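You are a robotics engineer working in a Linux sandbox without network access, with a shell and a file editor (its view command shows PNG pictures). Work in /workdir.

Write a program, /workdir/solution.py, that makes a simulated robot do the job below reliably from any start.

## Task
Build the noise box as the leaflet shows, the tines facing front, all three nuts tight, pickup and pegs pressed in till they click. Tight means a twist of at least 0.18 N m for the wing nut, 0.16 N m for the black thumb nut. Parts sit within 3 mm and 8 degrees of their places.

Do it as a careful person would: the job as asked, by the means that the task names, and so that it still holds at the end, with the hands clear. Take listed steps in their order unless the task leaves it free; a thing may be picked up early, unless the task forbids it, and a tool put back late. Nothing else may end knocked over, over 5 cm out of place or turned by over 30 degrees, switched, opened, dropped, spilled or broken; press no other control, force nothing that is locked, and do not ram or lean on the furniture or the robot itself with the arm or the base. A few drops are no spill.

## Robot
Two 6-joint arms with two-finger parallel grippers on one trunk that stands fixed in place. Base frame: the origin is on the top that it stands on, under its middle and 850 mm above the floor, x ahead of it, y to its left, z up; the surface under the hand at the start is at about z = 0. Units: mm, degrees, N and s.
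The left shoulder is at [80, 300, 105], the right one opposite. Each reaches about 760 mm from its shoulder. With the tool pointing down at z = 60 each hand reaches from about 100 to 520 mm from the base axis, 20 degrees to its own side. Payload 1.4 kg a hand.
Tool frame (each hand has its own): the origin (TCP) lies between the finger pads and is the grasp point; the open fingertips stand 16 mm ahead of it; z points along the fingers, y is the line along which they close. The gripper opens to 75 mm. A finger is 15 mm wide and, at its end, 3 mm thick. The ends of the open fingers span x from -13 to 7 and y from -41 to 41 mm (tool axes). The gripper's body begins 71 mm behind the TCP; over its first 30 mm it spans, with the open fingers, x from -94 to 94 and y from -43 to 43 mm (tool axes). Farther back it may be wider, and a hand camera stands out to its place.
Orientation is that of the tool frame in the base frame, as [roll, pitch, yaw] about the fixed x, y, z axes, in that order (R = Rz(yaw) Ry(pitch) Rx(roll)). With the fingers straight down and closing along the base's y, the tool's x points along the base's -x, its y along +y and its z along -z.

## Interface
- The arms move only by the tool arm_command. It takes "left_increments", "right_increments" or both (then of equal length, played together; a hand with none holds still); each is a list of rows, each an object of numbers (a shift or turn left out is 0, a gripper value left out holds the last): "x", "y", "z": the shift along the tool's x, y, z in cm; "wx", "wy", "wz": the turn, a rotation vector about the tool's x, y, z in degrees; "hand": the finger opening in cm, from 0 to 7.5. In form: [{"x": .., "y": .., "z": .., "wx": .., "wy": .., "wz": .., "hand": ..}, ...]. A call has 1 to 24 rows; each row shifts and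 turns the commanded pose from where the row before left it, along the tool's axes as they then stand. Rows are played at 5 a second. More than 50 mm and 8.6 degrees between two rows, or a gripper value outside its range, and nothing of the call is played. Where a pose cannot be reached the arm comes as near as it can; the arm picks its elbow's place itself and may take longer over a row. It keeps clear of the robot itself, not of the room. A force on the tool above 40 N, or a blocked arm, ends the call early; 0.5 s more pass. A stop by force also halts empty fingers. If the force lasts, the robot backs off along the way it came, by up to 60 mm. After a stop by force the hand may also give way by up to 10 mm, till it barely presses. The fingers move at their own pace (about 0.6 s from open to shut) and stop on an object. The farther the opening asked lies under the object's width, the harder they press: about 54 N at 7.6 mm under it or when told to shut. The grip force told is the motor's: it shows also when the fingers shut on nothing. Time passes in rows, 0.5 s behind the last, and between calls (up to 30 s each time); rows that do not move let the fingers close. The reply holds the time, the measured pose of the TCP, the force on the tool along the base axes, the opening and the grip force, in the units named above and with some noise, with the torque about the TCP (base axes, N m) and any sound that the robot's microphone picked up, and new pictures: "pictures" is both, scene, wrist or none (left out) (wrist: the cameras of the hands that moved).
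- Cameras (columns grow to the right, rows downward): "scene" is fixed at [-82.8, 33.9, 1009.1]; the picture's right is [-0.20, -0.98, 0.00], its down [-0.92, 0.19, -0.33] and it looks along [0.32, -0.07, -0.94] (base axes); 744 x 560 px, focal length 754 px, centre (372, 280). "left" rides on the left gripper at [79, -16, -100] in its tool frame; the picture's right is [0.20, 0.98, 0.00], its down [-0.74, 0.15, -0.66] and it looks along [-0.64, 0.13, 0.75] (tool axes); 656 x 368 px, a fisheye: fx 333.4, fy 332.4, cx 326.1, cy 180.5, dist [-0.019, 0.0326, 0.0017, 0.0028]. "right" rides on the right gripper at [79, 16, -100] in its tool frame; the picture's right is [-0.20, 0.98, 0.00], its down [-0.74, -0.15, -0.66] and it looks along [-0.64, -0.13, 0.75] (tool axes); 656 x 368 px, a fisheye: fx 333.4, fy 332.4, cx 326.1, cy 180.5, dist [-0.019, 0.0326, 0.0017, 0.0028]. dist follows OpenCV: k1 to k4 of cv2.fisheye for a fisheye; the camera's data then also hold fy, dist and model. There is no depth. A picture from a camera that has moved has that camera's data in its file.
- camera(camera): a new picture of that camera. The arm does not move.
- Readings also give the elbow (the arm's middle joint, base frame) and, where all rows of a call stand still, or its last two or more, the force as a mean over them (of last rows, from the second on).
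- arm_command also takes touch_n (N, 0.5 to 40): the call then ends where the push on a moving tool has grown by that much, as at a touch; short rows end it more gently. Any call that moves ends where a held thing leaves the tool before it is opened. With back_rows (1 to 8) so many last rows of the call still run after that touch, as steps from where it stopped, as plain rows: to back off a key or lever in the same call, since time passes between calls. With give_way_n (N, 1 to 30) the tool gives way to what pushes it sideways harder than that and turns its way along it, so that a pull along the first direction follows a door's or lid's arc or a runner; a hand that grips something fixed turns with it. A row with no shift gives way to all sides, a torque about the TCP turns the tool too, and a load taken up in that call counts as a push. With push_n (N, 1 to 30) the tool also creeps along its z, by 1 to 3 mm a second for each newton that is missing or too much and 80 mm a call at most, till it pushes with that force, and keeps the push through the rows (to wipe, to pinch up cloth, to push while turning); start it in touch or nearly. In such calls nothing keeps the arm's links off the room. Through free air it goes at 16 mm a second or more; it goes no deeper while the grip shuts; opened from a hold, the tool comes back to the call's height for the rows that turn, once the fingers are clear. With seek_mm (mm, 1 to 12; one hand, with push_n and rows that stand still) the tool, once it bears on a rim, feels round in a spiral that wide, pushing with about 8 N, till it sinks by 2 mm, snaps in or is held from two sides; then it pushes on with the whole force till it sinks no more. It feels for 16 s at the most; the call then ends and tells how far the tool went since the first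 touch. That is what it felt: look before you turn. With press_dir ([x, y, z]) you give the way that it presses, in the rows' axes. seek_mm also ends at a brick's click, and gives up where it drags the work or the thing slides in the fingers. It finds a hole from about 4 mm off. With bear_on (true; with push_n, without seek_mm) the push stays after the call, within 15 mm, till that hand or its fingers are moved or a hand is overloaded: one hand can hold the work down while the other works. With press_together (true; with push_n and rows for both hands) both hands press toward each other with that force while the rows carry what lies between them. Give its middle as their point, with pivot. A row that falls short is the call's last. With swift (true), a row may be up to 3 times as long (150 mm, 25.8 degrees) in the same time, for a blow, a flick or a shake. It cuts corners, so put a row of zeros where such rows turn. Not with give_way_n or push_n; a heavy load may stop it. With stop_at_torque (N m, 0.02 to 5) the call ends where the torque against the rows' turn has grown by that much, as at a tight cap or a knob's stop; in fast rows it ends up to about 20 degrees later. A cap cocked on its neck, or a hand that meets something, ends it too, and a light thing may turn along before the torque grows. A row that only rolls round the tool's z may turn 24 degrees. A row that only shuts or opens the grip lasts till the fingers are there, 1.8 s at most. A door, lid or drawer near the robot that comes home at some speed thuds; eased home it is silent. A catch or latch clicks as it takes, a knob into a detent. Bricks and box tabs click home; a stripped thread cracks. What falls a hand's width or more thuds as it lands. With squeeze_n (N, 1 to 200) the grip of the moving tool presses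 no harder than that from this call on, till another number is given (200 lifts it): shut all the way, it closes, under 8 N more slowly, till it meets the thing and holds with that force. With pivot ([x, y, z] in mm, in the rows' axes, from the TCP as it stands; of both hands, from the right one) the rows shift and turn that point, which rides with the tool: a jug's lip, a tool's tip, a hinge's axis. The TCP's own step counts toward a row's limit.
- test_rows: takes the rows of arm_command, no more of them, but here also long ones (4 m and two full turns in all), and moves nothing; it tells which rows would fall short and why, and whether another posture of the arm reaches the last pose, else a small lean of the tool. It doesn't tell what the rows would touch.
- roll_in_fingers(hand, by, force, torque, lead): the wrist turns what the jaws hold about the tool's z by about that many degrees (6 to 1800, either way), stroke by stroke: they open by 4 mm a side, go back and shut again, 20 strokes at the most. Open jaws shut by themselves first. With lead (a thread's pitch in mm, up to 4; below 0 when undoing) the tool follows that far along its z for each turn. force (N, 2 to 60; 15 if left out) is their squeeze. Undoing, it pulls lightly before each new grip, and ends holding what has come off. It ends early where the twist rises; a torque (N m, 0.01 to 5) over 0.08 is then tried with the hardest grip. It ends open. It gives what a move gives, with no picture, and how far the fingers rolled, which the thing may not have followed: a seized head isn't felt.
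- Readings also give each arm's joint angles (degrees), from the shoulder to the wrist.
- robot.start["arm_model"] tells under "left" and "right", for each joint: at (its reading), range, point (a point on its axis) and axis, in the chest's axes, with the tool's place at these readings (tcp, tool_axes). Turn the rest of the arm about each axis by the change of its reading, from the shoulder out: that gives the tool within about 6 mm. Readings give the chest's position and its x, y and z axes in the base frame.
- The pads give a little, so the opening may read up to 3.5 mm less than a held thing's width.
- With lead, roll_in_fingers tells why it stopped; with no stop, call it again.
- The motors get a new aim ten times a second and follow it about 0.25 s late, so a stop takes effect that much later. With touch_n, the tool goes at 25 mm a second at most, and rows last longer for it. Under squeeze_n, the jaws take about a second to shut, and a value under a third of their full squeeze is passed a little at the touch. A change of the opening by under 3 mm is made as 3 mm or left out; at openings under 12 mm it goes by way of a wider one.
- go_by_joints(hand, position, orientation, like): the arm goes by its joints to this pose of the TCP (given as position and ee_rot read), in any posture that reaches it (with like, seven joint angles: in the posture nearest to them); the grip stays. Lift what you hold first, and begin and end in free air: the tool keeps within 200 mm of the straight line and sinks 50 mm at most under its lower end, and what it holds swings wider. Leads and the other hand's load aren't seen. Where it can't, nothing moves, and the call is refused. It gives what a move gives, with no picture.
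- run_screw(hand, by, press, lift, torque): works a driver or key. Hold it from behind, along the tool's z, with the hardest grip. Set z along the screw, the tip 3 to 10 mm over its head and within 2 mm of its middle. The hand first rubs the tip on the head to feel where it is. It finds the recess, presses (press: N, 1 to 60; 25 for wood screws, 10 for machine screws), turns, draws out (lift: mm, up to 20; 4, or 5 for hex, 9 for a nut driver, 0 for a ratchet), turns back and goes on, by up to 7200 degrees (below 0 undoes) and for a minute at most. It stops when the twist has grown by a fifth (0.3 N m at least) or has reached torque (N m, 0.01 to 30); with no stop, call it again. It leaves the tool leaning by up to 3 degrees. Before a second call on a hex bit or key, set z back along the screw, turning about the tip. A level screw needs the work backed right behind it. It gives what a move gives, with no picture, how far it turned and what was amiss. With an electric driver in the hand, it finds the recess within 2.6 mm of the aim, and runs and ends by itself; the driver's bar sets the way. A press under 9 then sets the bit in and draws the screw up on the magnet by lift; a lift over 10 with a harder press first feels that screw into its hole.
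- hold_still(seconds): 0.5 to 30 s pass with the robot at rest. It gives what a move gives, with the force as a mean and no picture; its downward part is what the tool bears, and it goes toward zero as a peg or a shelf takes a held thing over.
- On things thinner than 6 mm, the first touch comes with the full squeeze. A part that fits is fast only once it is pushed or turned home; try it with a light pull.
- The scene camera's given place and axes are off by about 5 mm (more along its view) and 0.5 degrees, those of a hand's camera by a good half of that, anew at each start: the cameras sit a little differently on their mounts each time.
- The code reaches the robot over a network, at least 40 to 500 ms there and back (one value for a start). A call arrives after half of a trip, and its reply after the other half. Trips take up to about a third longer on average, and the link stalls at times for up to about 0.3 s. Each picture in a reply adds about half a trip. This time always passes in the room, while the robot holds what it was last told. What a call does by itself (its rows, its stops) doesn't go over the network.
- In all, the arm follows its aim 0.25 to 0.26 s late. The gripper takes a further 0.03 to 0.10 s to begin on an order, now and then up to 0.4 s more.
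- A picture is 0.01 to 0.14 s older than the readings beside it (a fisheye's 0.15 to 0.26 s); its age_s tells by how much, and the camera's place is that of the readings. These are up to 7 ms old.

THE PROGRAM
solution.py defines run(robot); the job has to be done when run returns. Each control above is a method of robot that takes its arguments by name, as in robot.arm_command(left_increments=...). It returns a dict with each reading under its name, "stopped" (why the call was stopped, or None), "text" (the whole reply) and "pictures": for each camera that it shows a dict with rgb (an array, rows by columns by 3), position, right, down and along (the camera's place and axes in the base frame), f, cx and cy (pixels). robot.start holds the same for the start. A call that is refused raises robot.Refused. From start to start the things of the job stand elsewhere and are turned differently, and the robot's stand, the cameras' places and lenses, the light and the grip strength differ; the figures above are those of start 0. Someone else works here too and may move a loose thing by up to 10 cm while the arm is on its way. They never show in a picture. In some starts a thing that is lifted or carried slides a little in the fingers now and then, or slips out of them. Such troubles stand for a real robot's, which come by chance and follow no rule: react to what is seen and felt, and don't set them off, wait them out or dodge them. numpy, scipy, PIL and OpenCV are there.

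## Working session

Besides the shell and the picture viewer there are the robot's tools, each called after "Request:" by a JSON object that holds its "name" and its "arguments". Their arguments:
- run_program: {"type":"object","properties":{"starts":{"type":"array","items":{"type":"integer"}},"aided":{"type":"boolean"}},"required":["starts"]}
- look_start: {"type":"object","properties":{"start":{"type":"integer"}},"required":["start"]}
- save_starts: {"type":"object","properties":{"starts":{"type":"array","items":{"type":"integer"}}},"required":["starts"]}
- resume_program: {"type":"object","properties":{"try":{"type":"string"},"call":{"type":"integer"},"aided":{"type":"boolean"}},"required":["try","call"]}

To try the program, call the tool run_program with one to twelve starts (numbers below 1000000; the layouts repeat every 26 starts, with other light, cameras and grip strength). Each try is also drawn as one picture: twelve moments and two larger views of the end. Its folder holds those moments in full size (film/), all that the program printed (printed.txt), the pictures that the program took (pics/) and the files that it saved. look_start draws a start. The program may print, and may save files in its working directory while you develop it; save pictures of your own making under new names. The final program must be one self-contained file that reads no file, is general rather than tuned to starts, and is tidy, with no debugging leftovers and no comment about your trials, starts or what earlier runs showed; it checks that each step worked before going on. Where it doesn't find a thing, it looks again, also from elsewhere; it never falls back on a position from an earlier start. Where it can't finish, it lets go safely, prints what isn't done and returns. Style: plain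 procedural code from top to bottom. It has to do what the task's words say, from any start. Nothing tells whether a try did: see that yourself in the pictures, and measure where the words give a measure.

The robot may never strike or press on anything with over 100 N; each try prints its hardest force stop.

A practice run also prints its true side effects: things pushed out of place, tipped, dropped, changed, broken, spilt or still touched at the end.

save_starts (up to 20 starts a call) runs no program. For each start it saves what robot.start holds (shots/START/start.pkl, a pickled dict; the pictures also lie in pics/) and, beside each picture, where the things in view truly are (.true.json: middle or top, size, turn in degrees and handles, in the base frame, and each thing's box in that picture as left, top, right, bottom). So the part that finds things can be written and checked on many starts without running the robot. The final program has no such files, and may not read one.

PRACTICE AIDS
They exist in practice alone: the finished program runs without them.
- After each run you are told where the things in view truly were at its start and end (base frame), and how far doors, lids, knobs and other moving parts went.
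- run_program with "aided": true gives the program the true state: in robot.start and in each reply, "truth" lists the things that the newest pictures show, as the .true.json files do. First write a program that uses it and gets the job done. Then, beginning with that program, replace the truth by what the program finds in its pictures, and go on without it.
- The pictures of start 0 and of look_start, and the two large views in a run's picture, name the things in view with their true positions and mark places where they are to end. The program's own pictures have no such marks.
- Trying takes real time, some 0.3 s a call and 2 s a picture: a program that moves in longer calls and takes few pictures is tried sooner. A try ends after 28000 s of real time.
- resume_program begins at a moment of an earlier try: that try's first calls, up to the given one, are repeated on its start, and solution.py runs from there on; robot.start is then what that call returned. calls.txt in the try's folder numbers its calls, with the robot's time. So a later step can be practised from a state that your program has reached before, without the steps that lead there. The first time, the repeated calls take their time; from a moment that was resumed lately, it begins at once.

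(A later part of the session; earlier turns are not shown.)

```bash
cd /workdir; cat src/f_*.py src/g_*.py
```

```text
# ---------------------------------------------------------------- moving

# The joints stick. A joint rests quietly when its aim lies REST from it; it trails its aim by DRAG while it moves
# (the shoulder by more, with its load); and a pulse of one row moves it by PULSE_GAIN times what the pulse has beyond its threshold.
REST = np.array([0, -0.08, -0.22, 0, 0, 0])
DRAG = np.array([0.55, 0.7, 1.1, 1.4, 1.15, 1.05])
THRESHOLD = np.array([0.24, 0.3, 0.7, 0.7, 0.52, 0.45])
PULSE_GAIN = np.array([0.33, 0.55, 0.48, 0.41, 0.34, 0.4])
STEP_GAIN = np.array([0.75, 0.87, 0.79, 0.56, 0.66, 0.57])
SOFTNESS = np.degrees(1 / np.array([80, 80, 80, 10, 10, 10])) + np.r_[0, ARM_MEAN[6:10], 0]
SCATTER = np.array([0.12, 0.18, 0.25, 0.14, 0.08, 0.12])


def resume(hand):
    """Sets the arm's aim to where the arm is, when it is not known after a call that ended early."""
    q, robot = np.clip(arms[hand]['q'] + REST, JOINT_LOW + 1, JOINT_HIGH - 1), session['robot']
    T = link_poses(hand, q)[-1]
    try:
        note(robot.go_by_joints(hand=hand, position=T[:3, 3].tolist(),
                                orientation=Rotation.from_matrix(T[:3, :3]).as_euler('xyz', degrees=True).tolist()))
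        arms[hand]['aim'] = q
    except robot.Refused:
        arms[hand]['aim'] = arms[hand]['q']


def play(hand, aims, opening=None, **options):
    """Sends the arm's aim through a list of joint angles, one row each. False if that was cut short."""
    rows, last = [], arms[hand]['aim']
    for aim in np.clip(aims, JOINT_LOW + 0.5, JOINT_HIGH - 0.5):
        step = untwist(inverse(link_poses(hand, last)[-1]) @ link_poses(hand, aim)[-1])
        parts = int(max(length(step[:3]) / 45, length(step[3:]) / 8)) + 1
        poses = [link_poses(hand, q)[-1] for q in np.linspace(last, aim, parts + 1)]
        for A, B in zip(poses, poses[1:]):
            step = untwist(inverse(A) @ B) / (10, 10, 10, 1, 1, 1)
            rows.append(dict(zip(('x', 'y', 'z', 'wx', 'wy', 'wz'), step.tolist())))
        last = aim
    if opening is not None:
        rows[0]['hand'] = float(np.clip(opening, 0, 75)) / 10
    for part in np.array_split(rows, np.ceil(len(rows) / 24)):
        reply = note(session['robot'].arm_command(**{hand + '_increments': list(part)}, **options))
        if reply['stopped'] or 'out of reach' in reply['text']:
            resume(hand)
            return False
    arms[hand]['aim'] = last
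    return True


def follow(hand, corners, speed=150, **options):
    """Moves through a list of joint angles at an even pace (mm/s), leading each joint by its drag."""
    if not corners or any(q is None for q in corners):
        return False
    path = np.array([arms[hand]['q'], *corners])
    tips = np.array([link_poses(hand, q)[-1][:3, 3] for q in path])
    moves = np.diff(path, axis=0)
    spans = np.maximum(length(np.diff(tips, axis=0)), 4.5 * np.abs(moves).max(1)) + 1e-6
    marks = np.r_[0, np.cumsum(spans)]
    count = int(marks[-1] / (speed * 0.2)) + 3
    progress = np.cumsum(np.minimum(np.minimum(np.arange(count) + 1, np.arange(count, 0, -1)), 3))
    stops = progress / progress[-1] * marks[-1]
    aims = np.stack([np.interp(stops, marks, column) for column in path.T], 1) + REST
    ahead = np.stack([np.interp(stops, marks, column) - np.interp(stops - 25, marks, column) for column in path.T], 1)
    drag = DRAG + (0, 0.09 * abs(gravity_torques(hand, path[-1])[1]), 0, 0, 0, 0)
    led = aims + drag * np.clip(ahead / 0.5, -1, 1)
    return play(hand, [*led, led[-1], led[-1], aims[-1], aims[-1]], **options)


def glide(hand, T, speed=60):
    """Moves the tool straight to pose T."""
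    A = true_tool(hand)
    step = gap(A, T)
    parts = int(max(length(step[:3]) / 15, length(step[3:]) / 10)) + 1
    return follow(hand, [joints_for(hand, pose(twist(step * k / parts)[:3, :3] @ A[:3, :3], A[:3, 3] + step[:3] * k / parts))
                         for k in range(1, parts + 1)], speed)


def nudge(hand, wish):
    """Moves the joints by small amounts, with pulses, and learns from it how hard each one sticks."""
    arm = arms[hand]
    start, sign = arm['q'], np.sign(wish)
    wish = wish + np.where(sign == 0, 0, arm['slack'] + sign * BACKLASH)
    side = (sign > 0).astype(int), np.arange(6)
    threshold = THRESHOLD + arm['stick'][side]
    threshold[1] += 0.12 * abs(gravity_torques(hand, start)[1])
    pulse = sign * (threshold + (1 - STEP_GAIN) * np.minimum(np.abs(wish), 1.5)) / PULSE_GAIN
    aims, links = [start + REST], link_poses(hand, start)
    sinking = -jacobian(hand, links, links[6, :3, 3])[2] * wish
    for group in sorted(((1, 1, 0, 0, 1, 0), (0, 0, 1, 0, 0, 0), (0, 0, 0, 1, 0, 1)), key=sinking.dot):
        if (sign * group).any():
            aims += [aims[-1] + (wish + pulse) * group, aims[-1] + wish * group]
    play(hand, aims + aims[-1:])
    short = sign * (wish - (arm['q'] - start))
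    arm['stick'][side] = np.clip(arm['stick'][side] + 0.5 * np.clip(short, -0.3, 0.3), -0.35, 0.6)


def miss(hand, T, point):
    """How far a point of the tool, and the tool's turn, are from where they would be at pose T."""
    return gap(true_tool(hand) @ shift(*point), T @ shift(*point))


def size_of(error):
    return max(length(error[:2]), abs(error[2]), np.abs(error[3:]).max() / 1.5)


def settle(hand, T, tolerance, point=(0, 0, 0), tries=10):
    """Nudges the tool to pose T, till a point of it is within the tolerance (shifts and turns, base axes)."""
    for count in range(tries):
        error = miss(hand, T, point) / tolerance
        if size_of(error) < 1 + 0.06 * count:
            return True
        links = link_poses(hand, arms[hand]['q'])
        J = jacobian(hand, links, place(links[6], point)) / np.array(tolerance)[:, None]
        best, wish = np.inf, None
        for chosen in itertools.product((0, 1), repeat=6):
            K = J * chosen
            step = np.linalg.solve(K.T @ K + 0.01 * np.eye(6), K.T @ error)
            cost = np.sum((error - K @ step) ** 2) + np.sum((K * SCATTER) ** 2) * (0.6 if count else 0.2)
            if any(chosen) and cost < best:
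                best, wish = cost, step
        if np.abs(wish).max() > 2.5:
            follow(hand, [arms[hand]['q'] + wish], 40)
        else:
            nudge(hand, wish)
    return False


def shoulder_step(hand, q, depth):
    """The change of the joints that lowers the tool by that much, with the shoulder alone."""
    links = link_poses(hand, q)
    return np.array([0, -depth / jacobian(hand, links, links[6, :3, 3])[2, 1], 0, 0, 0, 0])


def dip(hand, depth):
    """Lowers the tool slowly on a sure track: all joints but the shoulder stay stuck."""
    start, step = arms[hand]['q'] + REST, shoulder_step(hand, arms[hand]['q'], depth)
    lead = np.sign(step) * (0.4 + 0.16 * abs(gravity_torques(hand, start)[1]))
    return play(hand, [start + lead + step * share for share in (*np.linspace(0, 1, int(abs(depth) / 2) + 2), 1, 1)])


def bear_down(hand, T, point, force):
    """Pushes straight down with a point of the tool, and eases off. Each joint is led by its give, so that the tool stays at T."""
    q = joints_for(hand, T)
    if q is None:
        return False
    links = link_poses(hand, q)
    torques = -np.degrees(jacobian(hand, links, place(links[6], point))[2]) * force / 1000
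    shares = (0, 0.2, 0.4, 0.55, 0.7, 0.8, 0.9, 1, 1, 1, 1, 0.8, 0.6, 0.4, 0.2, 0, 0)
    return play(hand, [q + REST + share * torques * SOFTNESS for share in shares])


def set_fingers(hand, opening):
    if abs(opening - arms[hand]['opening']) > 1:
        play(hand, [arms[hand]['aim']] * 3, opening)
    return arms[hand]['opening']


# ---------------------------------------------------------------- planning

PARKED = np.array([0.0, -25, 80, 75, 90, 0])


def tool_pose(tips, heading, tilt):
    """The pose with the fingertips at a point, the camera facing one way and the fingers leaning that way."""
    return shift(0, 0, abs(tilt) / 10) @ pose(rz(heading) @ ry(180 - tilt), tips) @ inverse(TIPS)


def azimuth_of(hand, point):
    return np.degrees(np.arctan2(point[1] - 300 * SIDE[hand], point[0] - 60))


def hand_balls(hand, opening):
    """Balls (x, y, z, radius) in the tool's frame that cover the fingers, the gripper's body and the camera."""
    balls = []
    for z in np.linspace(16, -68, 15):
        thickness = np.interp(-z, (-16, 11, 55), (3, 7.4, 26))
        back = np.interp(-z, (-16, 6, 71), (-5, -24, -85))
        balls += [(x, side * (opening / 2 + y), z, 0) for x in np.linspace(back, 7.4, int((7.4 - back) / 7) + 2)
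                  for y in (0, thickness) for side in (1, -1)]
    balls += [(x, y, -86, 16) for x in range(-80, 0, 17) for y in range(-40, 41, 20)]
    balls += [(-44, 0, z, 40) for z in (-115, -150, -185)] + [(x, -12 * SIDE[hand], -128, 24) for x in (10, 35, 60)]
    return np.array(balls + [(84, -18 * SIDE[hand], -105, 18)], float)


def load_balls(name, T):
    points = SHAPES[name]['points']
    points = place(T, points[SHAPES[name]['rank'] < 120 / len(points)])
    return np.c_[points, np.zeros(len(points))]


def arm_balls(links):
    """Balls along the upper arm (the first six), the forearm and the wrist."""
    joints = links[1:5, :3, 3]
    points = np.vstack([np.linspace(a, b, count) for a, b, count in zip(joints, joints[1:], (6, 7, 2))])
    return np.c_[points, np.repeat([38.0, 45.0], (6, 9))]


def base_balls(hand, links):
    """Balls that cover an arm's foot and shoulder, with the margin that the robot keeps from them."""
    foot = np.array([(0, 0, 50, 45), (12, 75, 39, 34), (12, -75, 39, 34), (5, 86, -2, 32), (5, -86, -2, 32)])
    return np.vstack([foot + (60, 300 * SIDE[hand], 0, 0), np.r_[place(links[0], (23, 0, 102)), 43],
                      np.r_[place(links[1], (0, 0, 40)), 43]])


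def obstacles(hand, name=None, tips=None):
    """What an arm has to keep off: solids as (planes, lowest corner, highest corner), and the balls of the other arm.

    Leaves out a part, and all that lies lower than the fingertips or right between them."""
    solids = []
    for shape, T in [(SHAPES[other], T) for other, T in layout().items() if other != name] + [(ROOM, np.eye(4))]:
        for corners, planes in zip(shape['solids'], shape['planes']):
            corners, planes = place(T, corners), planes @ inverse(T)
            if tips is None or (corners[:, 2].max() > tips[2] and not hidden([planes], tips, tips[None] - (0, 0, 9), 1)):
                solids.append((planes, corners.min(0), corners.max(0)))
    other = 'left' if hand == 'right' else 'right'
    links = link_poses(other, arms[other]['q'] if tips is None else PARKED)
    body = hand_balls(other, 75)[::-3]
    body = np.c_[place(links[6], body[:, :3]), body[:, 3] + 8]
    return solids, np.vstack([arm_balls(links), base_balls(other, links), body]) + (0, 0, 0, 15)


def room_between(mine, theirs):
    return (cdist(mine[:, :3], theirs[:, :3]) - mine[:, 3:] - theirs[:, 3]).min()


def own_room(hand, q, balls):
    """The room between balls on the tool and the arm's own foot, shoulder and upper arm."""
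    links = link_poses(hand, q)
    return room_between(np.c_[place(links[6], balls[:, :3]), balls[:, 3]], np.vstack([arm_balls(links)[:6], base_balls(hand, links)]))


def clearance(hand, q, balls, around, most=40.0):
    """The least room between the obstacles and the arm at readings q, with these balls on its tool."""
    solids, other_arm = around
    every = np.vstack([np.c_[place(true_tool(hand, q), balls[:, :3]), balls[:, 3]], arm_balls(link_poses(hand, q))[2:]])
    centres, radii = every[:, :3], every[:, 3]
    low, high = (centres - radii[:, None]).min(0) - most, (centres + radii[:, None]).max(0) + most
    room = min(most, room_between(every, other_arm), own_room(hand, q, balls))
    for planes, first, last in solids:
        if (first < high).all() and (last > low).all():
            outside = length(np.maximum(np.maximum(first - centres, centres - last), 0)) - radii
            near = outside < room
            if near.any():
                beyond = (centres[near] @ planes[:, :3].T + planes[:, 3]).max(1) - radii[near]
                room = min(room, np.where(beyond < 0, beyond, np.maximum(beyond, outside[near])).min())
    return room


def raised(hand, T, height):
    """Joint angles for the tool that much over pose T, leaning and moved outward as far as reach and room need."""
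    turn, balls, choices = rz(azimuth_of(hand, T[:3, 3])), carried_balls(hand), []
    for outward in (0, 0.3, 0.6, 0.9):
        leaning = (joints_for(hand, pose(turn @ ry(-lean) @ turn.T @ T[:3, :3], T[:3, 3] + turn @ (outward * height, 0, height)))
                   for lean in range(0, 61, 4))
        choices += itertools.islice((q for q in leaning if q is not None), 1)
        if not choices or own_room(hand, choices[-1], balls) > 12:
            break
    return max(choices, key=lambda q: own_room(hand, q, balls), default=None)


def carried_balls(hand):
    load = arms[hand]['load']
    balls = hand_balls(hand, arms[hand]['opening'])
    return np.vstack([balls, load_balls(load['name'], load['pose'])]) if load else balls


def route(hand, goal):
    """The corners of a roomy and short way to the joint angles of the goal; None if there is none."""
    start, balls, around = arms[hand]['q'], carried_balls(hand), obstacles(hand)
    least = min(clearance(hand, start, balls, around), clearance(hand, goal, balls, around), 12) - 3
    leave, arrive = ([q] + [raised(hand, true_tool(hand, q), height) for height in (35, 80, 140)] for q in (start, goal))
    drawn_in = [np.r_[q[0], PARKED[1:5], q[5]] for q in (start, goal)]
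    nodes = [q for q in leave + drawn_in + arrive[::-1] if q is not None]
    best = [(0.0, [])]
    for k, end in enumerate(nodes[1:], 1):
        choices = [(np.inf, [])]
        for (cost, corners), begin_at in zip(best, nodes[:k]):
            span = 5 * np.abs(end - begin_at).max()
            steps = np.linspace(begin_at, end, int(span / 22) + 2)
            cost += span + 20
            for q in steps[1:]:
                if cost >= min(choices, key=lambda choice: choice[0])[0]:
                    break
                height = place(true_tool(hand, q), balls[:, :3])[:, 2].min()
                room = min(clearance(hand, q, balls, around), height + 10)
                risk = 0.006 * (40 - room) ** 2 + (0.01 * max(height - 120, 0) if arms[hand]['load'] else 0)
                cost += np.inf if room < least else risk * span / (len(steps) - 1)
            choices.append((cost, corners + [end]))
        best.append(min(choices, key=lambda choice: choice[0]))
    return best[-1][1] if np.isfinite(best[-1][0]) else None


def travel(hand, goal):
    return goal is not None and follow(hand, route(hand, goal))


def site_cost(hand, T, balls, around, rise, roll=0):
    """How awkward it is to come straight down on pose T from that much over it."""
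    path = [joints_for(hand, shift(0, 0, height) @ T) for height in (-4, 0, rise / 2, rise)]
    if any(q is None for q in path):
        return np.inf
    spare = np.minimum(JOINT_HIGH - path, path - JOINT_LOW).min() - 3
    room = min(clearance(hand, q, balls, around, 20) for q in path[1:])
    if room < 1:
        return np.inf
    far = max(length(T[:2, 3] - (60, 300 * SIDE[hand])) - 380, 0)
    stretch = max(68 - path[-1][2], 0)
    return (150 / room + 60 / (spare + 0.5) ** 2 + ((path[0][5] - roll * SIDE[hand]) / 60) ** 2 + far / 40
            + (stretch / 10) ** 2 + 20 * times_tried(hand, T))


def seat_pose(name, height=0):
    return landmark('box') @ shift(*SEATS[name]) @ shift(0, 0, height)


def entry_height(name):
    """How high over its seat a part is when it meets its bolt or hole."""
    x, y, z = SEATS[name]
    return {STUDS[0][1]: STUD_TIP, POST[1]: POST_TIP}.get(y, 0) - z


def times_tried(hand, T):
    """How often the present step has come to nothing with the tool near this pose."""
    return sum(side == hand and (length(gap(T, other).reshape(2, 3)) < (30, 20)).all() for side, other in session['tried'])


def lies(T):
    return T[2, 2] < 0.7


def grip_on(name, heading, tilt):
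    """The tool's pose in a part's frame. A part that lies is taken aslant from behind its top end."""
    if lies(things[name]):
        return pose(rz(heading) @ ry(180 - tilt), (0, 0, SLIM[name] - 9)) @ shift(0, 0, 2) @ inverse(TIPS)
    return tool_pose(GRIPS[name][0], heading, tilt)


def box_in_view(hand, T, opening):
    """How many points of the box's edges a hand's camera would see with the tool at T."""
    lens, seat = session['robot'].start['pictures'][hand], inverse(camera_seat(hand))
    box = seat @ inverse(T) @ landmark('box')
    blockers = [(gripper_shape(opening), seat)] + [(SHAPES[name], box @ X) for name, X in mounted.items() if 'bell' in name]
    return len(outline(lens, SHAPES['box'], box, blockers)['points'])


def head_room(name, grip):
    """How far over a grip the fingertips pass clear of the part."""
    T = things[name]
    return max(place(T, SHAPES[name]['points'])[:, 2].max() - (T @ grip @ TIPS)[2, 3] + 8, 22)


def seat_cost(hand, name, grip, around):
    T, width, entry = seat_pose(name) @ grip, GRIPS[name][1], entry_height(name)
    cost = site_cost(hand, T, hand_balls(hand, width + 10), around, entry + 12, 90 if 'nut' in name else 0)
    if cost < np.inf:
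        cost += 1000 / max(min(box_in_view(hand, shift(0, 0, height) @ T, width) for height in (0, entry + 12)) - 140, 0.1)
    return cost


def plan_grip(name, spare=22):
    """The best hand for a part, its opening and the tool's pose in the part's frame, for taking it and for fitting it.

    The fingers open by the spare more than the part is wide, or by less where room is short."""
    opening = min(GRIPS[name][1] + min(spare, 15 if name in racked and 'peg' in name else 22), 75)
    anyhow, best = range(0, 360, 15), (np.inf, None)
    headings = (0, 180) if name in PERIODS else anyhow
    grips = [(tilt, headings) for tilt in (0, 8, -8, 16, -16, 24, -24, 32, -32, 40)]
    if lies(things[name]):
        grips = [(side * tilt, [90 - 90 * side]) for tilt in (48, 56, 64) for side in (1, -1)]
    for hand in SIDE:
        tips = place(grip_on(name, 0, 0), TIPS[:3, 3])
        at_pick, at_seat = (obstacles(hand, name, place(T, tips)) for T in (things[name], seat_pose(name)))
        wide = hand_balls(hand, opening)
        rise = max(head_room(name, grip_on(name, 0, 0)) + 3, (entry_height(name) + 12) * on_axis(name, things[name]))
        for tilt, headings in grips:
            lean_cost = (tilt / 8) ** 2 * (2 if name in SOCKETS and -45 < tilt < -10 else 0.7)
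            if lean_cost + 15 > best[0]:
                continue
            picks = {h: site_cost(hand, things[name] @ grip_on(name, h, tilt), wide, at_pick, rise) for h in headings}
            if min(picks.values()) == np.inf:
                continue
            seats = {h: seat_cost(hand, name, grip_on(name, h, tilt), at_seat)
                     for h in (headings if name in ('bridge', 'comb') else anyhow)}
            for a, b in itertools.product(picks, seats):
                cost = picks[a] + seats[b] + lean_cost
                if cost < best[0] and (a == b or name != 'comb'):
                    best = (cost, {'hand': hand, 'opening': opening, 'grip': grip_on(name, a, tilt)})
    return plan_grip(name, spare / 2) if best[0] > 90 and spare > 6 else best[1]


def plan_turn(hand):
    """How the held part is best turned on its seat; None if it cannot be fitted as it is held."""
    load = arms[hand]['load']
    name, grip = load['name'], inverse(load['pose'])
    around = obstacles(hand, name, place(seat_pose(name) @ grip, TIPS[:3, 3]))
    turns = {'bridge': (0, 180), 'comb': (0,)}.get(name, range(0, 360, 15))
    cost, turn = min((seat_cost(hand, name, pose(rz(turn)) @ grip, around), turn) for turn in turns)
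    return turn if cost < np.inf else None


def viewpoints(hand, target):
    """Joint angles from which a hand's camera has a free view of a point, the handiest first."""
    balls, around, views = hand_balls(hand, 75), obstacles(hand), []
    for heading, tilt, distance in itertools.product(range(0, 360, 30), (-15, 0, 15, 30), (220, 280, 340)):
        R = rz(heading) @ ry(180 - tilt)
        T = pose(R, target - R @ place(camera_seat(hand), np.array([0, -0.25, 0.97]) * distance))
        q = joints_for(hand, T) if T[2, 3] > 90 else None
        if q is not None and abs(q[5]) < 105 and clearance(hand, q, balls, around) > 20:
            eye = (T @ camera_seat(hand))[:3, 3]
            if not hidden([solid[0] for solid in around[0]], eye, (target + 0.15 * (eye - target))[None], 0):
                views.append((abs(tilt) / 15 + abs(q[5]) / 60 + abs(distance - 270) / 50, q))
    return [q for _, q in sorted(views, key=lambda view: view[0])]
```

```bash
cd /workdir; cat src/h_*.py src/i_*.py
```

```text
# ---------------------------------------------------------------- finding things

def camera_pose(picture):
    return session['scene'] if picture['camera'] == 'scene' else true_camera(picture['camera'])


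def in_the_way(picture, name):
    """The shapes that may hide a thing in a picture, with their poses in the camera's frame."""
    view, hand = inverse(camera_pose(picture)), picture['camera']
    blockers = [(SHAPES[other], view @ T) for other, T in layout().items() if other != name]
    if hand in SIDE:
        seat, load = inverse(camera_seat(hand)), arms[hand]['load']
        blockers.append((gripper_shape(arms[hand]['opening']), seat))
        if load and load['name'] != name:
            blockers.append((SHAPES[load['name']], seat @ load['pose']))
    return blockers


def developed(picture, camera):
    """Prepares a picture, with the table's tint in it; where too little of the table shows, the last one holds."""
    picture = dict(prepare(picture), camera=camera)
    points = place(inverse(camera_pose(picture)), list(itertools.product(range(80, 450, 12), range(-380, 300, 12), [0])))
    points = points[in_frame(picture, project(picture, points)) & (points[:, 2] > 0)]
    for shape, X in in_the_way(picture, None):
        points = points[~hidden(shape['planes'], inverse(X)[:3, 3], place(inverse(X), points), 3)]
    tints = picture['tints'][tuple(project(picture, points).astype(int).T[::-1])]
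    tints = tints[length(tints[:, :2] - GREY[:2]) < 0.15]
    if len(tints) > 60:
        session['table', camera] = np.median(tints, 0)
    return dict(picture, table=session.get(('table', camera), GREY))


def snap(camera):
    return developed(session['robot'].camera(camera=camera)['pictures'][camera], camera)


def merit(picture, name, found):
    """How well a fitted shape agrees with a picture, by its edges and its colours, from 0 to 2."""
    edge = found['edge']
    if found['share'] == 0:
        return 0.0
    return found['share'] + contrast(paint(picture, PAINTS[name]), edge['pixels'][None], edge, 2.5)[0]


def sight(picture, name, T, span, turn):
    """Looks for a thing within a span and a turn from pose T. Gives its pose, its merit and how much of it shows."""
    shape, mask, view = SHAPES[name], paint(picture, PAINTS[name]), inverse(camera_pose(picture))
    middle = shape['solids'][0].mean(0)
    pixel, size = length(place(view, T[:3, 3])) / picture['f'], length((shape['points'] - middle) @ T[:2, :3].T).max()
    blockers, grid = in_the_way(picture, name), np.inf
    while grid > 1.5 * pixel:
        grid = max(span / 9, 1.5 * pixel)
        step = min(np.degrees(2.5 * grid / size), 20)
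        turns = np.arange(-int(turn / step), int(turn / step) + 1) * step
        starts = [view @ pose(rz(angle) @ T[:3, :3], place(T, middle)) @ shift(*-middle) for angle in turns]
        T = inverse(view) @ scan(picture, shape, starts, view[:3, :2].T, span, blockers if len(starts) < 8 else (), mask)
        span, turn = 2 * grid, min(turn, step)
    axes = block_diag(T[:3, :3], T[:3, :3]).T * (3, 3, 2.5, 0.5, 0.5, 3 if turn else 0.1)
    found = fit(picture, shape, view @ T, axes @ axes.T, blockers, (4, 2.5, 2))
    seen = inverse(view) @ found['pose']
    eye, direction = inverse(view)[:3, 3], place(seen, middle) - inverse(view)[:3, 3]
    T = pose(rz(gap(T, seen)[5]) @ T[:3, :3], T[:3, 3])
    T[:3, 3] += eye + direction * (place(T, middle)[2] - eye[2]) / direction[2] - place(T, middle)
    return T, merit(picture, name, found), found['edge']['shown']


def blobs(picture, colour):
    """The patches of a colour in a picture: their directions in the base frame, and their solid angles."""
    mask = cv2.morphologyEx((paint(picture, (colour,)) > 0.5).astype(np.uint8), cv2.MORPH_OPEN, np.ones((2, 2)))
    _, _, stats, middles = cv2.connectedComponentsWithStats(mask)
    return zip(rays(picture, middles[1:]) @ camera_pose(picture)[:3, :3].T, stats[1:, 4] / picture['f'] ** 2)


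def on_box(point, margin=0):
    return 'box' in layout() and (np.abs(place(inverse(landmark('box')), point)[:2]) < np.add((130, 80), margin)).all()


def candidates(picture, name):
    """Poses, on the table or on the box, at which a thing would cover a patch of its colour."""
    camera, corners, poses = camera_pose(picture), SHAPES[name]['solids'][0], []
    taken = [T[:3, 3] for other, T in layout().items() if other not in (name, 'box') and name not in ('box', 'stand')]
    rests = [shift(0, 0, BOX_TOP if name == 'box' else 0)] * (name not in SOCKETS) + [pose(ry(90), (0, 0, 7.3))] * (name in fallen)
    for (direction, solid_angle), ground, rest in itertools.product(blobs(picture, PAINTS[name][0]), (0, BOX_TOP), rests):
        middle = place(rest, corners.mean(0))
        spot = camera[:3, 3] + direction * (ground + middle[2] - camera[2, 3]) / min(direction[2], -0.2)
        if direction[2] < -0.2 and 20 < spot[0] < 640 and -450 < spot[1] < 350 and (ground > 0) == (name in SEATS and on_box(spot)):
            T = shift(*(spot - middle)) @ rest
            area = cv2.contourArea(cv2.convexHull(project(picture, place(inverse(camera) @ T, corners)).astype(np.float32)))
            if 0.25 < solid_angle * picture['f'] ** 2 / (area + 1) < (3.5 if 'wing' in name else 1.6) and area > 20:
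                poses += [T] if all(length(other - T[:3, 3]) > 12 for other in taken) else []
    return poses


def best_sighting(picture, name):
    """The pose at which a picture most likely shows a thing, and its merit."""
    size, best = length(SHAPES[name]['points'][:, :2]).max(), (None, 0)
    for T in candidates(picture, name):
        if outline(picture, SHAPES[name], inverse(camera_pose(picture)) @ T, in_the_way(picture, name))['shown'] > 0.3:
            T, worth, shown = sight(picture, name, T, 3 + 0.4 * size, 180 if lies(T) else PERIODS.get(name, 0) / 2)
            if worth > best[1] and shown > (0.4 if name == 'box' else 0.65):
                best = T, worth
    return best


def find_box(picture):
    """Takes note of the box, with its sockets and bolts the right way round; tells whether it shows."""
    T, worth = best_sighting(picture, 'box')
    if worth > 0.8:
        both = [sight(picture, 'box', T @ pose(rz(turn)), 4, 1) for turn in (0, 180)]
        set_landmark('box', max(both, key=lambda found: found[1] - 0.03 * found[0][1, 0])[0], (9, 9, 0.01, 0.01, 0.01, 1.5))
    return worth > 0.8


def find_leaflet(picture):
    """The leaflet leans against the wall ahead."""
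    found = [sight(picture, 'leaflet', pose(rz(-90), (500, y, 0)), 80, 5) for y in (-150, 0, 150)]
    things['leaflet'] = max(found, key=lambda found: found[1])[0]


def alike(name, T):
    """Of the poses in which a thing looks as it does at T, the one that is turned least from the last one known."""
    last = things.get(name, lost.get(name))
    if last is None or lies(T) or lies(last):
        return T
    turn = yaw_of(T) - yaw_of(last)
    return T @ pose(rz(wrap(turn, PERIODS.get(name, 1e-3)) - turn))


def note_stand(picture, T):
    """Takes note of the stand and its pegs, whose heads tell which way round it is."""
    def heads_seen(S):
        heads = {name: place(inverse(camera_pose(picture)) @ S, (*STAND_HOLES[name], PEG_LENGTHS[name] - 2)) for name in racked}
        return sum(sample(paint(picture, PAINTS[name][:1]), project(picture, head[None, None]))[0, 0]
                   for name, head in heads.items() if 'peg' in name)
    lead = heads_seen(T) - heads_seen(T @ pose(rz(180)))
    if abs(lead) > 1.5 or 'stand' in (*things, *lost):
        things['stand'] = T @ pose(rz(180)) if lead < -1.5 else T
        things.update({name: things['stand'] @ shift(*STAND_HOLES[name], 6) for name in racked})


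def on_axis(name, T):
    """Whether a part at pose T is right over its seat, or on it."""
    return name in SEATS and not lies(T) and length(T[:2, 3] - seat_pose(name)[:2, 3]) < 5


def loose_things():
    held = [arm['load']['name'] for arm in arms.values() if arm['load']]
    return [name for name in ('stand', *SEATS) if name not in (*mounted, *(racked - fallen), *held)
            and not (name in things and on_axis(name, things[name]))]


def notice(picture):
    """Takes note of the leaflet and of the loose things that a hand's picture shows."""
    T, worth, shown = sight(picture, 'leaflet', things['leaflet'], 30, 3)
    if worth > 1.3 and shown > 0.3:
        things['leaflet'] = T
    for name in sorted(loose_things(), key=lambda name: name in things):
        T, worth = best_sighting(picture, name)
        if worth > 1.4:
            far = length(T[:3, 3] - camera_pose(picture)[:3, 3]) > 380
            if far and name in things and length(T[:3, 3] - things[name][:3, 3]) < 25:
                continue
            if name == 'stand':
                note_stand(picture, alike(name, T))
            else:
                things[name] = alike(name, T)
                racked.discard(name)


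# ---------------------------------------------------------------- measuring with the hands' cameras

def convinces(picture, name, found):
    if name == 'box':
        return found['share'] > 0.6
    return found['share'] > 0.65 or found['share'] > 0.45 and merit(picture, name, found) > 0.9


def see_fingers(picture):
    """Learns from the fingers' edges how the camera sits on the hand."""
    hand = picture['camera']
    shape, seat = finger_edges(arms[hand]['opening']), SLOT[hand][10:16]

    def predict(mean):
        return inverse(camera_seat(hand, mean))
    X, H = slopes(predict, belief['mean'], seat)
    X = scan(picture, shape, [shift(0, 0, depth) @ X for depth in (-8, -4, 0, 4, 8)], X[:3, :2].T, 6)
    found = fit(picture, shape, X, H @ belief['cov'] @ H.T + np.diag([1, 1, 1, 0.1, 0.1, 0.1]) ** 2)
    if found['share'] > 0.6:
        learn(predict, seat, found)
    return found['share'] > 0.6


def see(picture, name):
    """Finds the box, or the part that is the landmark, near where it is expected, and learns from it.

    Gives the share of its edges that were found: 0 if it is not there, None if too little of it would show."""
    hand, slot = picture['camera'], 'box' if name == 'box' else 'part'
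    shape, blockers, indices = SHAPES[name], in_the_way(picture, name), np.r_[SLOT[hand], SLOT[slot]]

    def predict(mean):
        return inverse(true_camera(hand, mean)) @ landmark(slot, mean)
    X, H = slopes(predict, belief['mean'], indices)
    doubt = H @ belief['cov'] @ H.T
    spread, reaches = np.sqrt(np.diag(doubt)), (6, 4, 2.5, 2)
    unsure = spread[:3].max() > 1.5
    if len(outline(picture, shape, X, blockers)['points']) < (20 if slot == 'part' else 110 if unsure else 60):
        return None
    if unsure or slot == 'part':
        turns = np.arange(-2, 3) * spread[5] if spread[5] > 1 else [0]
        depths = (0, -15, 15) if spread[2] > 6 and slot == 'box' else [0]
        leans = np.arange(-3, 4) * 3.5 if spread[3:5].max() > 3 and slot == 'part' else [0]
        X = scan(picture, shape, [X @ twist(np.r_[0, 0, step]) for step in itertools.product(depths, leans, leans, turns)],
                 true_camera(hand)[:2, :3], min(3 * spread[:2].max() + 3, 60), blockers, paint(picture, PAINTS[name]))
        reaches = (12, 9) + reaches if spread[:3].max() > 3 and slot == 'box' else reaches
    found = fit(picture, shape, X, 4 * doubt + np.diag([0.5, 0.5, 0.5, 0.2, 0.2, 0.2]) ** 2, blockers, reaches)
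    if not convinces(picture, name, found):
        return 0
    error = np.diag((0.1, 0.1, 0.15, 0.05, 0.05, 0.05)) ** 2
    if slot == 'part':
        size = length(shape['points'] - shape['points'].mean(0)).mean()
        error = doubt_about(shift(*GRIPS[name][0]), (0.15, 0.15, 0.15, 40 / size, 40 / size, 0.5))
        depth = (inverse(X)[:3, 3] - GRIPS[name][0]) * 0.3 / size
        error[:3, :3] += np.outer(depth, depth)
    found['information'] = np.linalg.solve(np.eye(6) + found['information'] @ error, found['information'])
    learn(predict, indices, found)
    return found['share']


def box_may_slide(spread):
    k = SLOT['box']
    belief['cov'][k, k] += np.square([spread, spread, 0, 0, 0, spread / 3])


def see_box(picture):
    """Keeps track of the box, also if it has slid."""
    seen, cov = see(picture, 'box'), belief['cov'].copy()
    for spread in (3, 12):
        if seen == 0:
            box_may_slide(spread)
            seen = see(picture, 'box')
    if not seen:
        belief['cov'] = cov
    return seen


def see_load(picture, spread):
    """Finds the held part anew. It is off by this spread (tool axes, at the fingertips), or more if it has slid."""
    load, seat = arms[picture['camera']]['load'], camera_seat(picture['camera'])
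    name, tips = load['name'], inverse(load['pose']) @ TIPS
    shape, blockers, X = SHAPES[name], in_the_way(picture, name), inverse(seat) @ load['pose']
    found = fit(picture, shape, X, doubt_about(tips, spread), blockers)
    starts = [X @ tips @ pose(ry(turn)) @ inverse(tips) for turn in range(-24, 25, 3)]
    start = scan(picture, shape, starts, seat[[0, 2], :3], 12, blockers, paint(picture, PAINTS[name]))
    slid = fit(picture, shape, start, doubt_about(tips, (1.5, 0.3, 1.5, 1, 4, 1)), blockers)
    strain = np.abs(untwist(inverse(X @ tips) @ found['pose'] @ tips) / spread).max()
    doubtful = strain > 5 or found['share'] < 0.8 * load['share']
    gain = ((slid['edge']['found'] - 1 / 3).sum() - (found['edge']['found'] - 1 / 3).sum()) / max(len(found['edge']['found']), 20)
    if (doubtful and gain > 0.02 or 'peg' in name and gain > 0.1
            or gain > -0.03 and merit(picture, name, slid) > merit(picture, name, found) + 0.5):
        found = slid
    if found['share'] < 0.45 or merit(picture, name, found) < 0.5:
        return False
    load.update(pose=seat @ found['pose'], share=max(found['share'], 0.95 * load['share']))
    return True


def see_mounted(picture, name, height, turn):
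    """Finds a part on its bolt or in its hole anew; it may be off by that height and turn."""
    box, shape, blockers = inverse(camera_pose(picture)) @ landmark('box'), SHAPES[name], in_the_way(picture, name)
    turns = np.arange(-int(turn / 4), int(turn / 4) + 1) * 4
    leans = (0, -3, 3, -6, 6) if name in SOCKETS and name not in clicked else (0,)
    starts = [box @ mounted[name] @ twist(np.r_[0, 0, step]) for step in itertools.product(range(-height, height + 1), leans, leans, turns)]
    start = scan(picture, shape, starts, box[:3, :2].T, 0, blockers, paint(picture, PAINTS[name]))
    doubt = np.diag([0.2, 0.2, 1, 0.4 * len(leans), 0.4 * len(leans), min(turn, 3) + 0.01]) ** 2
    found, other = (fit(picture, shape, X, doubt, blockers, (4, 2.5, 2)) for X in (box @ mounted[name], start))
    if other['share'] + merit(picture, name, other) / 2 > found['share'] + merit(picture, name, found) / 2 + 0.05:
        found = other
    X = upright_on_seat(name, inverse(box) @ found['pose'])
    if not convinces(picture, name, found) or X[2, 3] < SEATS[name][2] - 4:
        return False
    mounted[name] = X
    return True


def upright_on_seat(name, X):
    return pose(rz(yaw_of(X)), (*SEATS[name][:2], X[2, 3]))
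```

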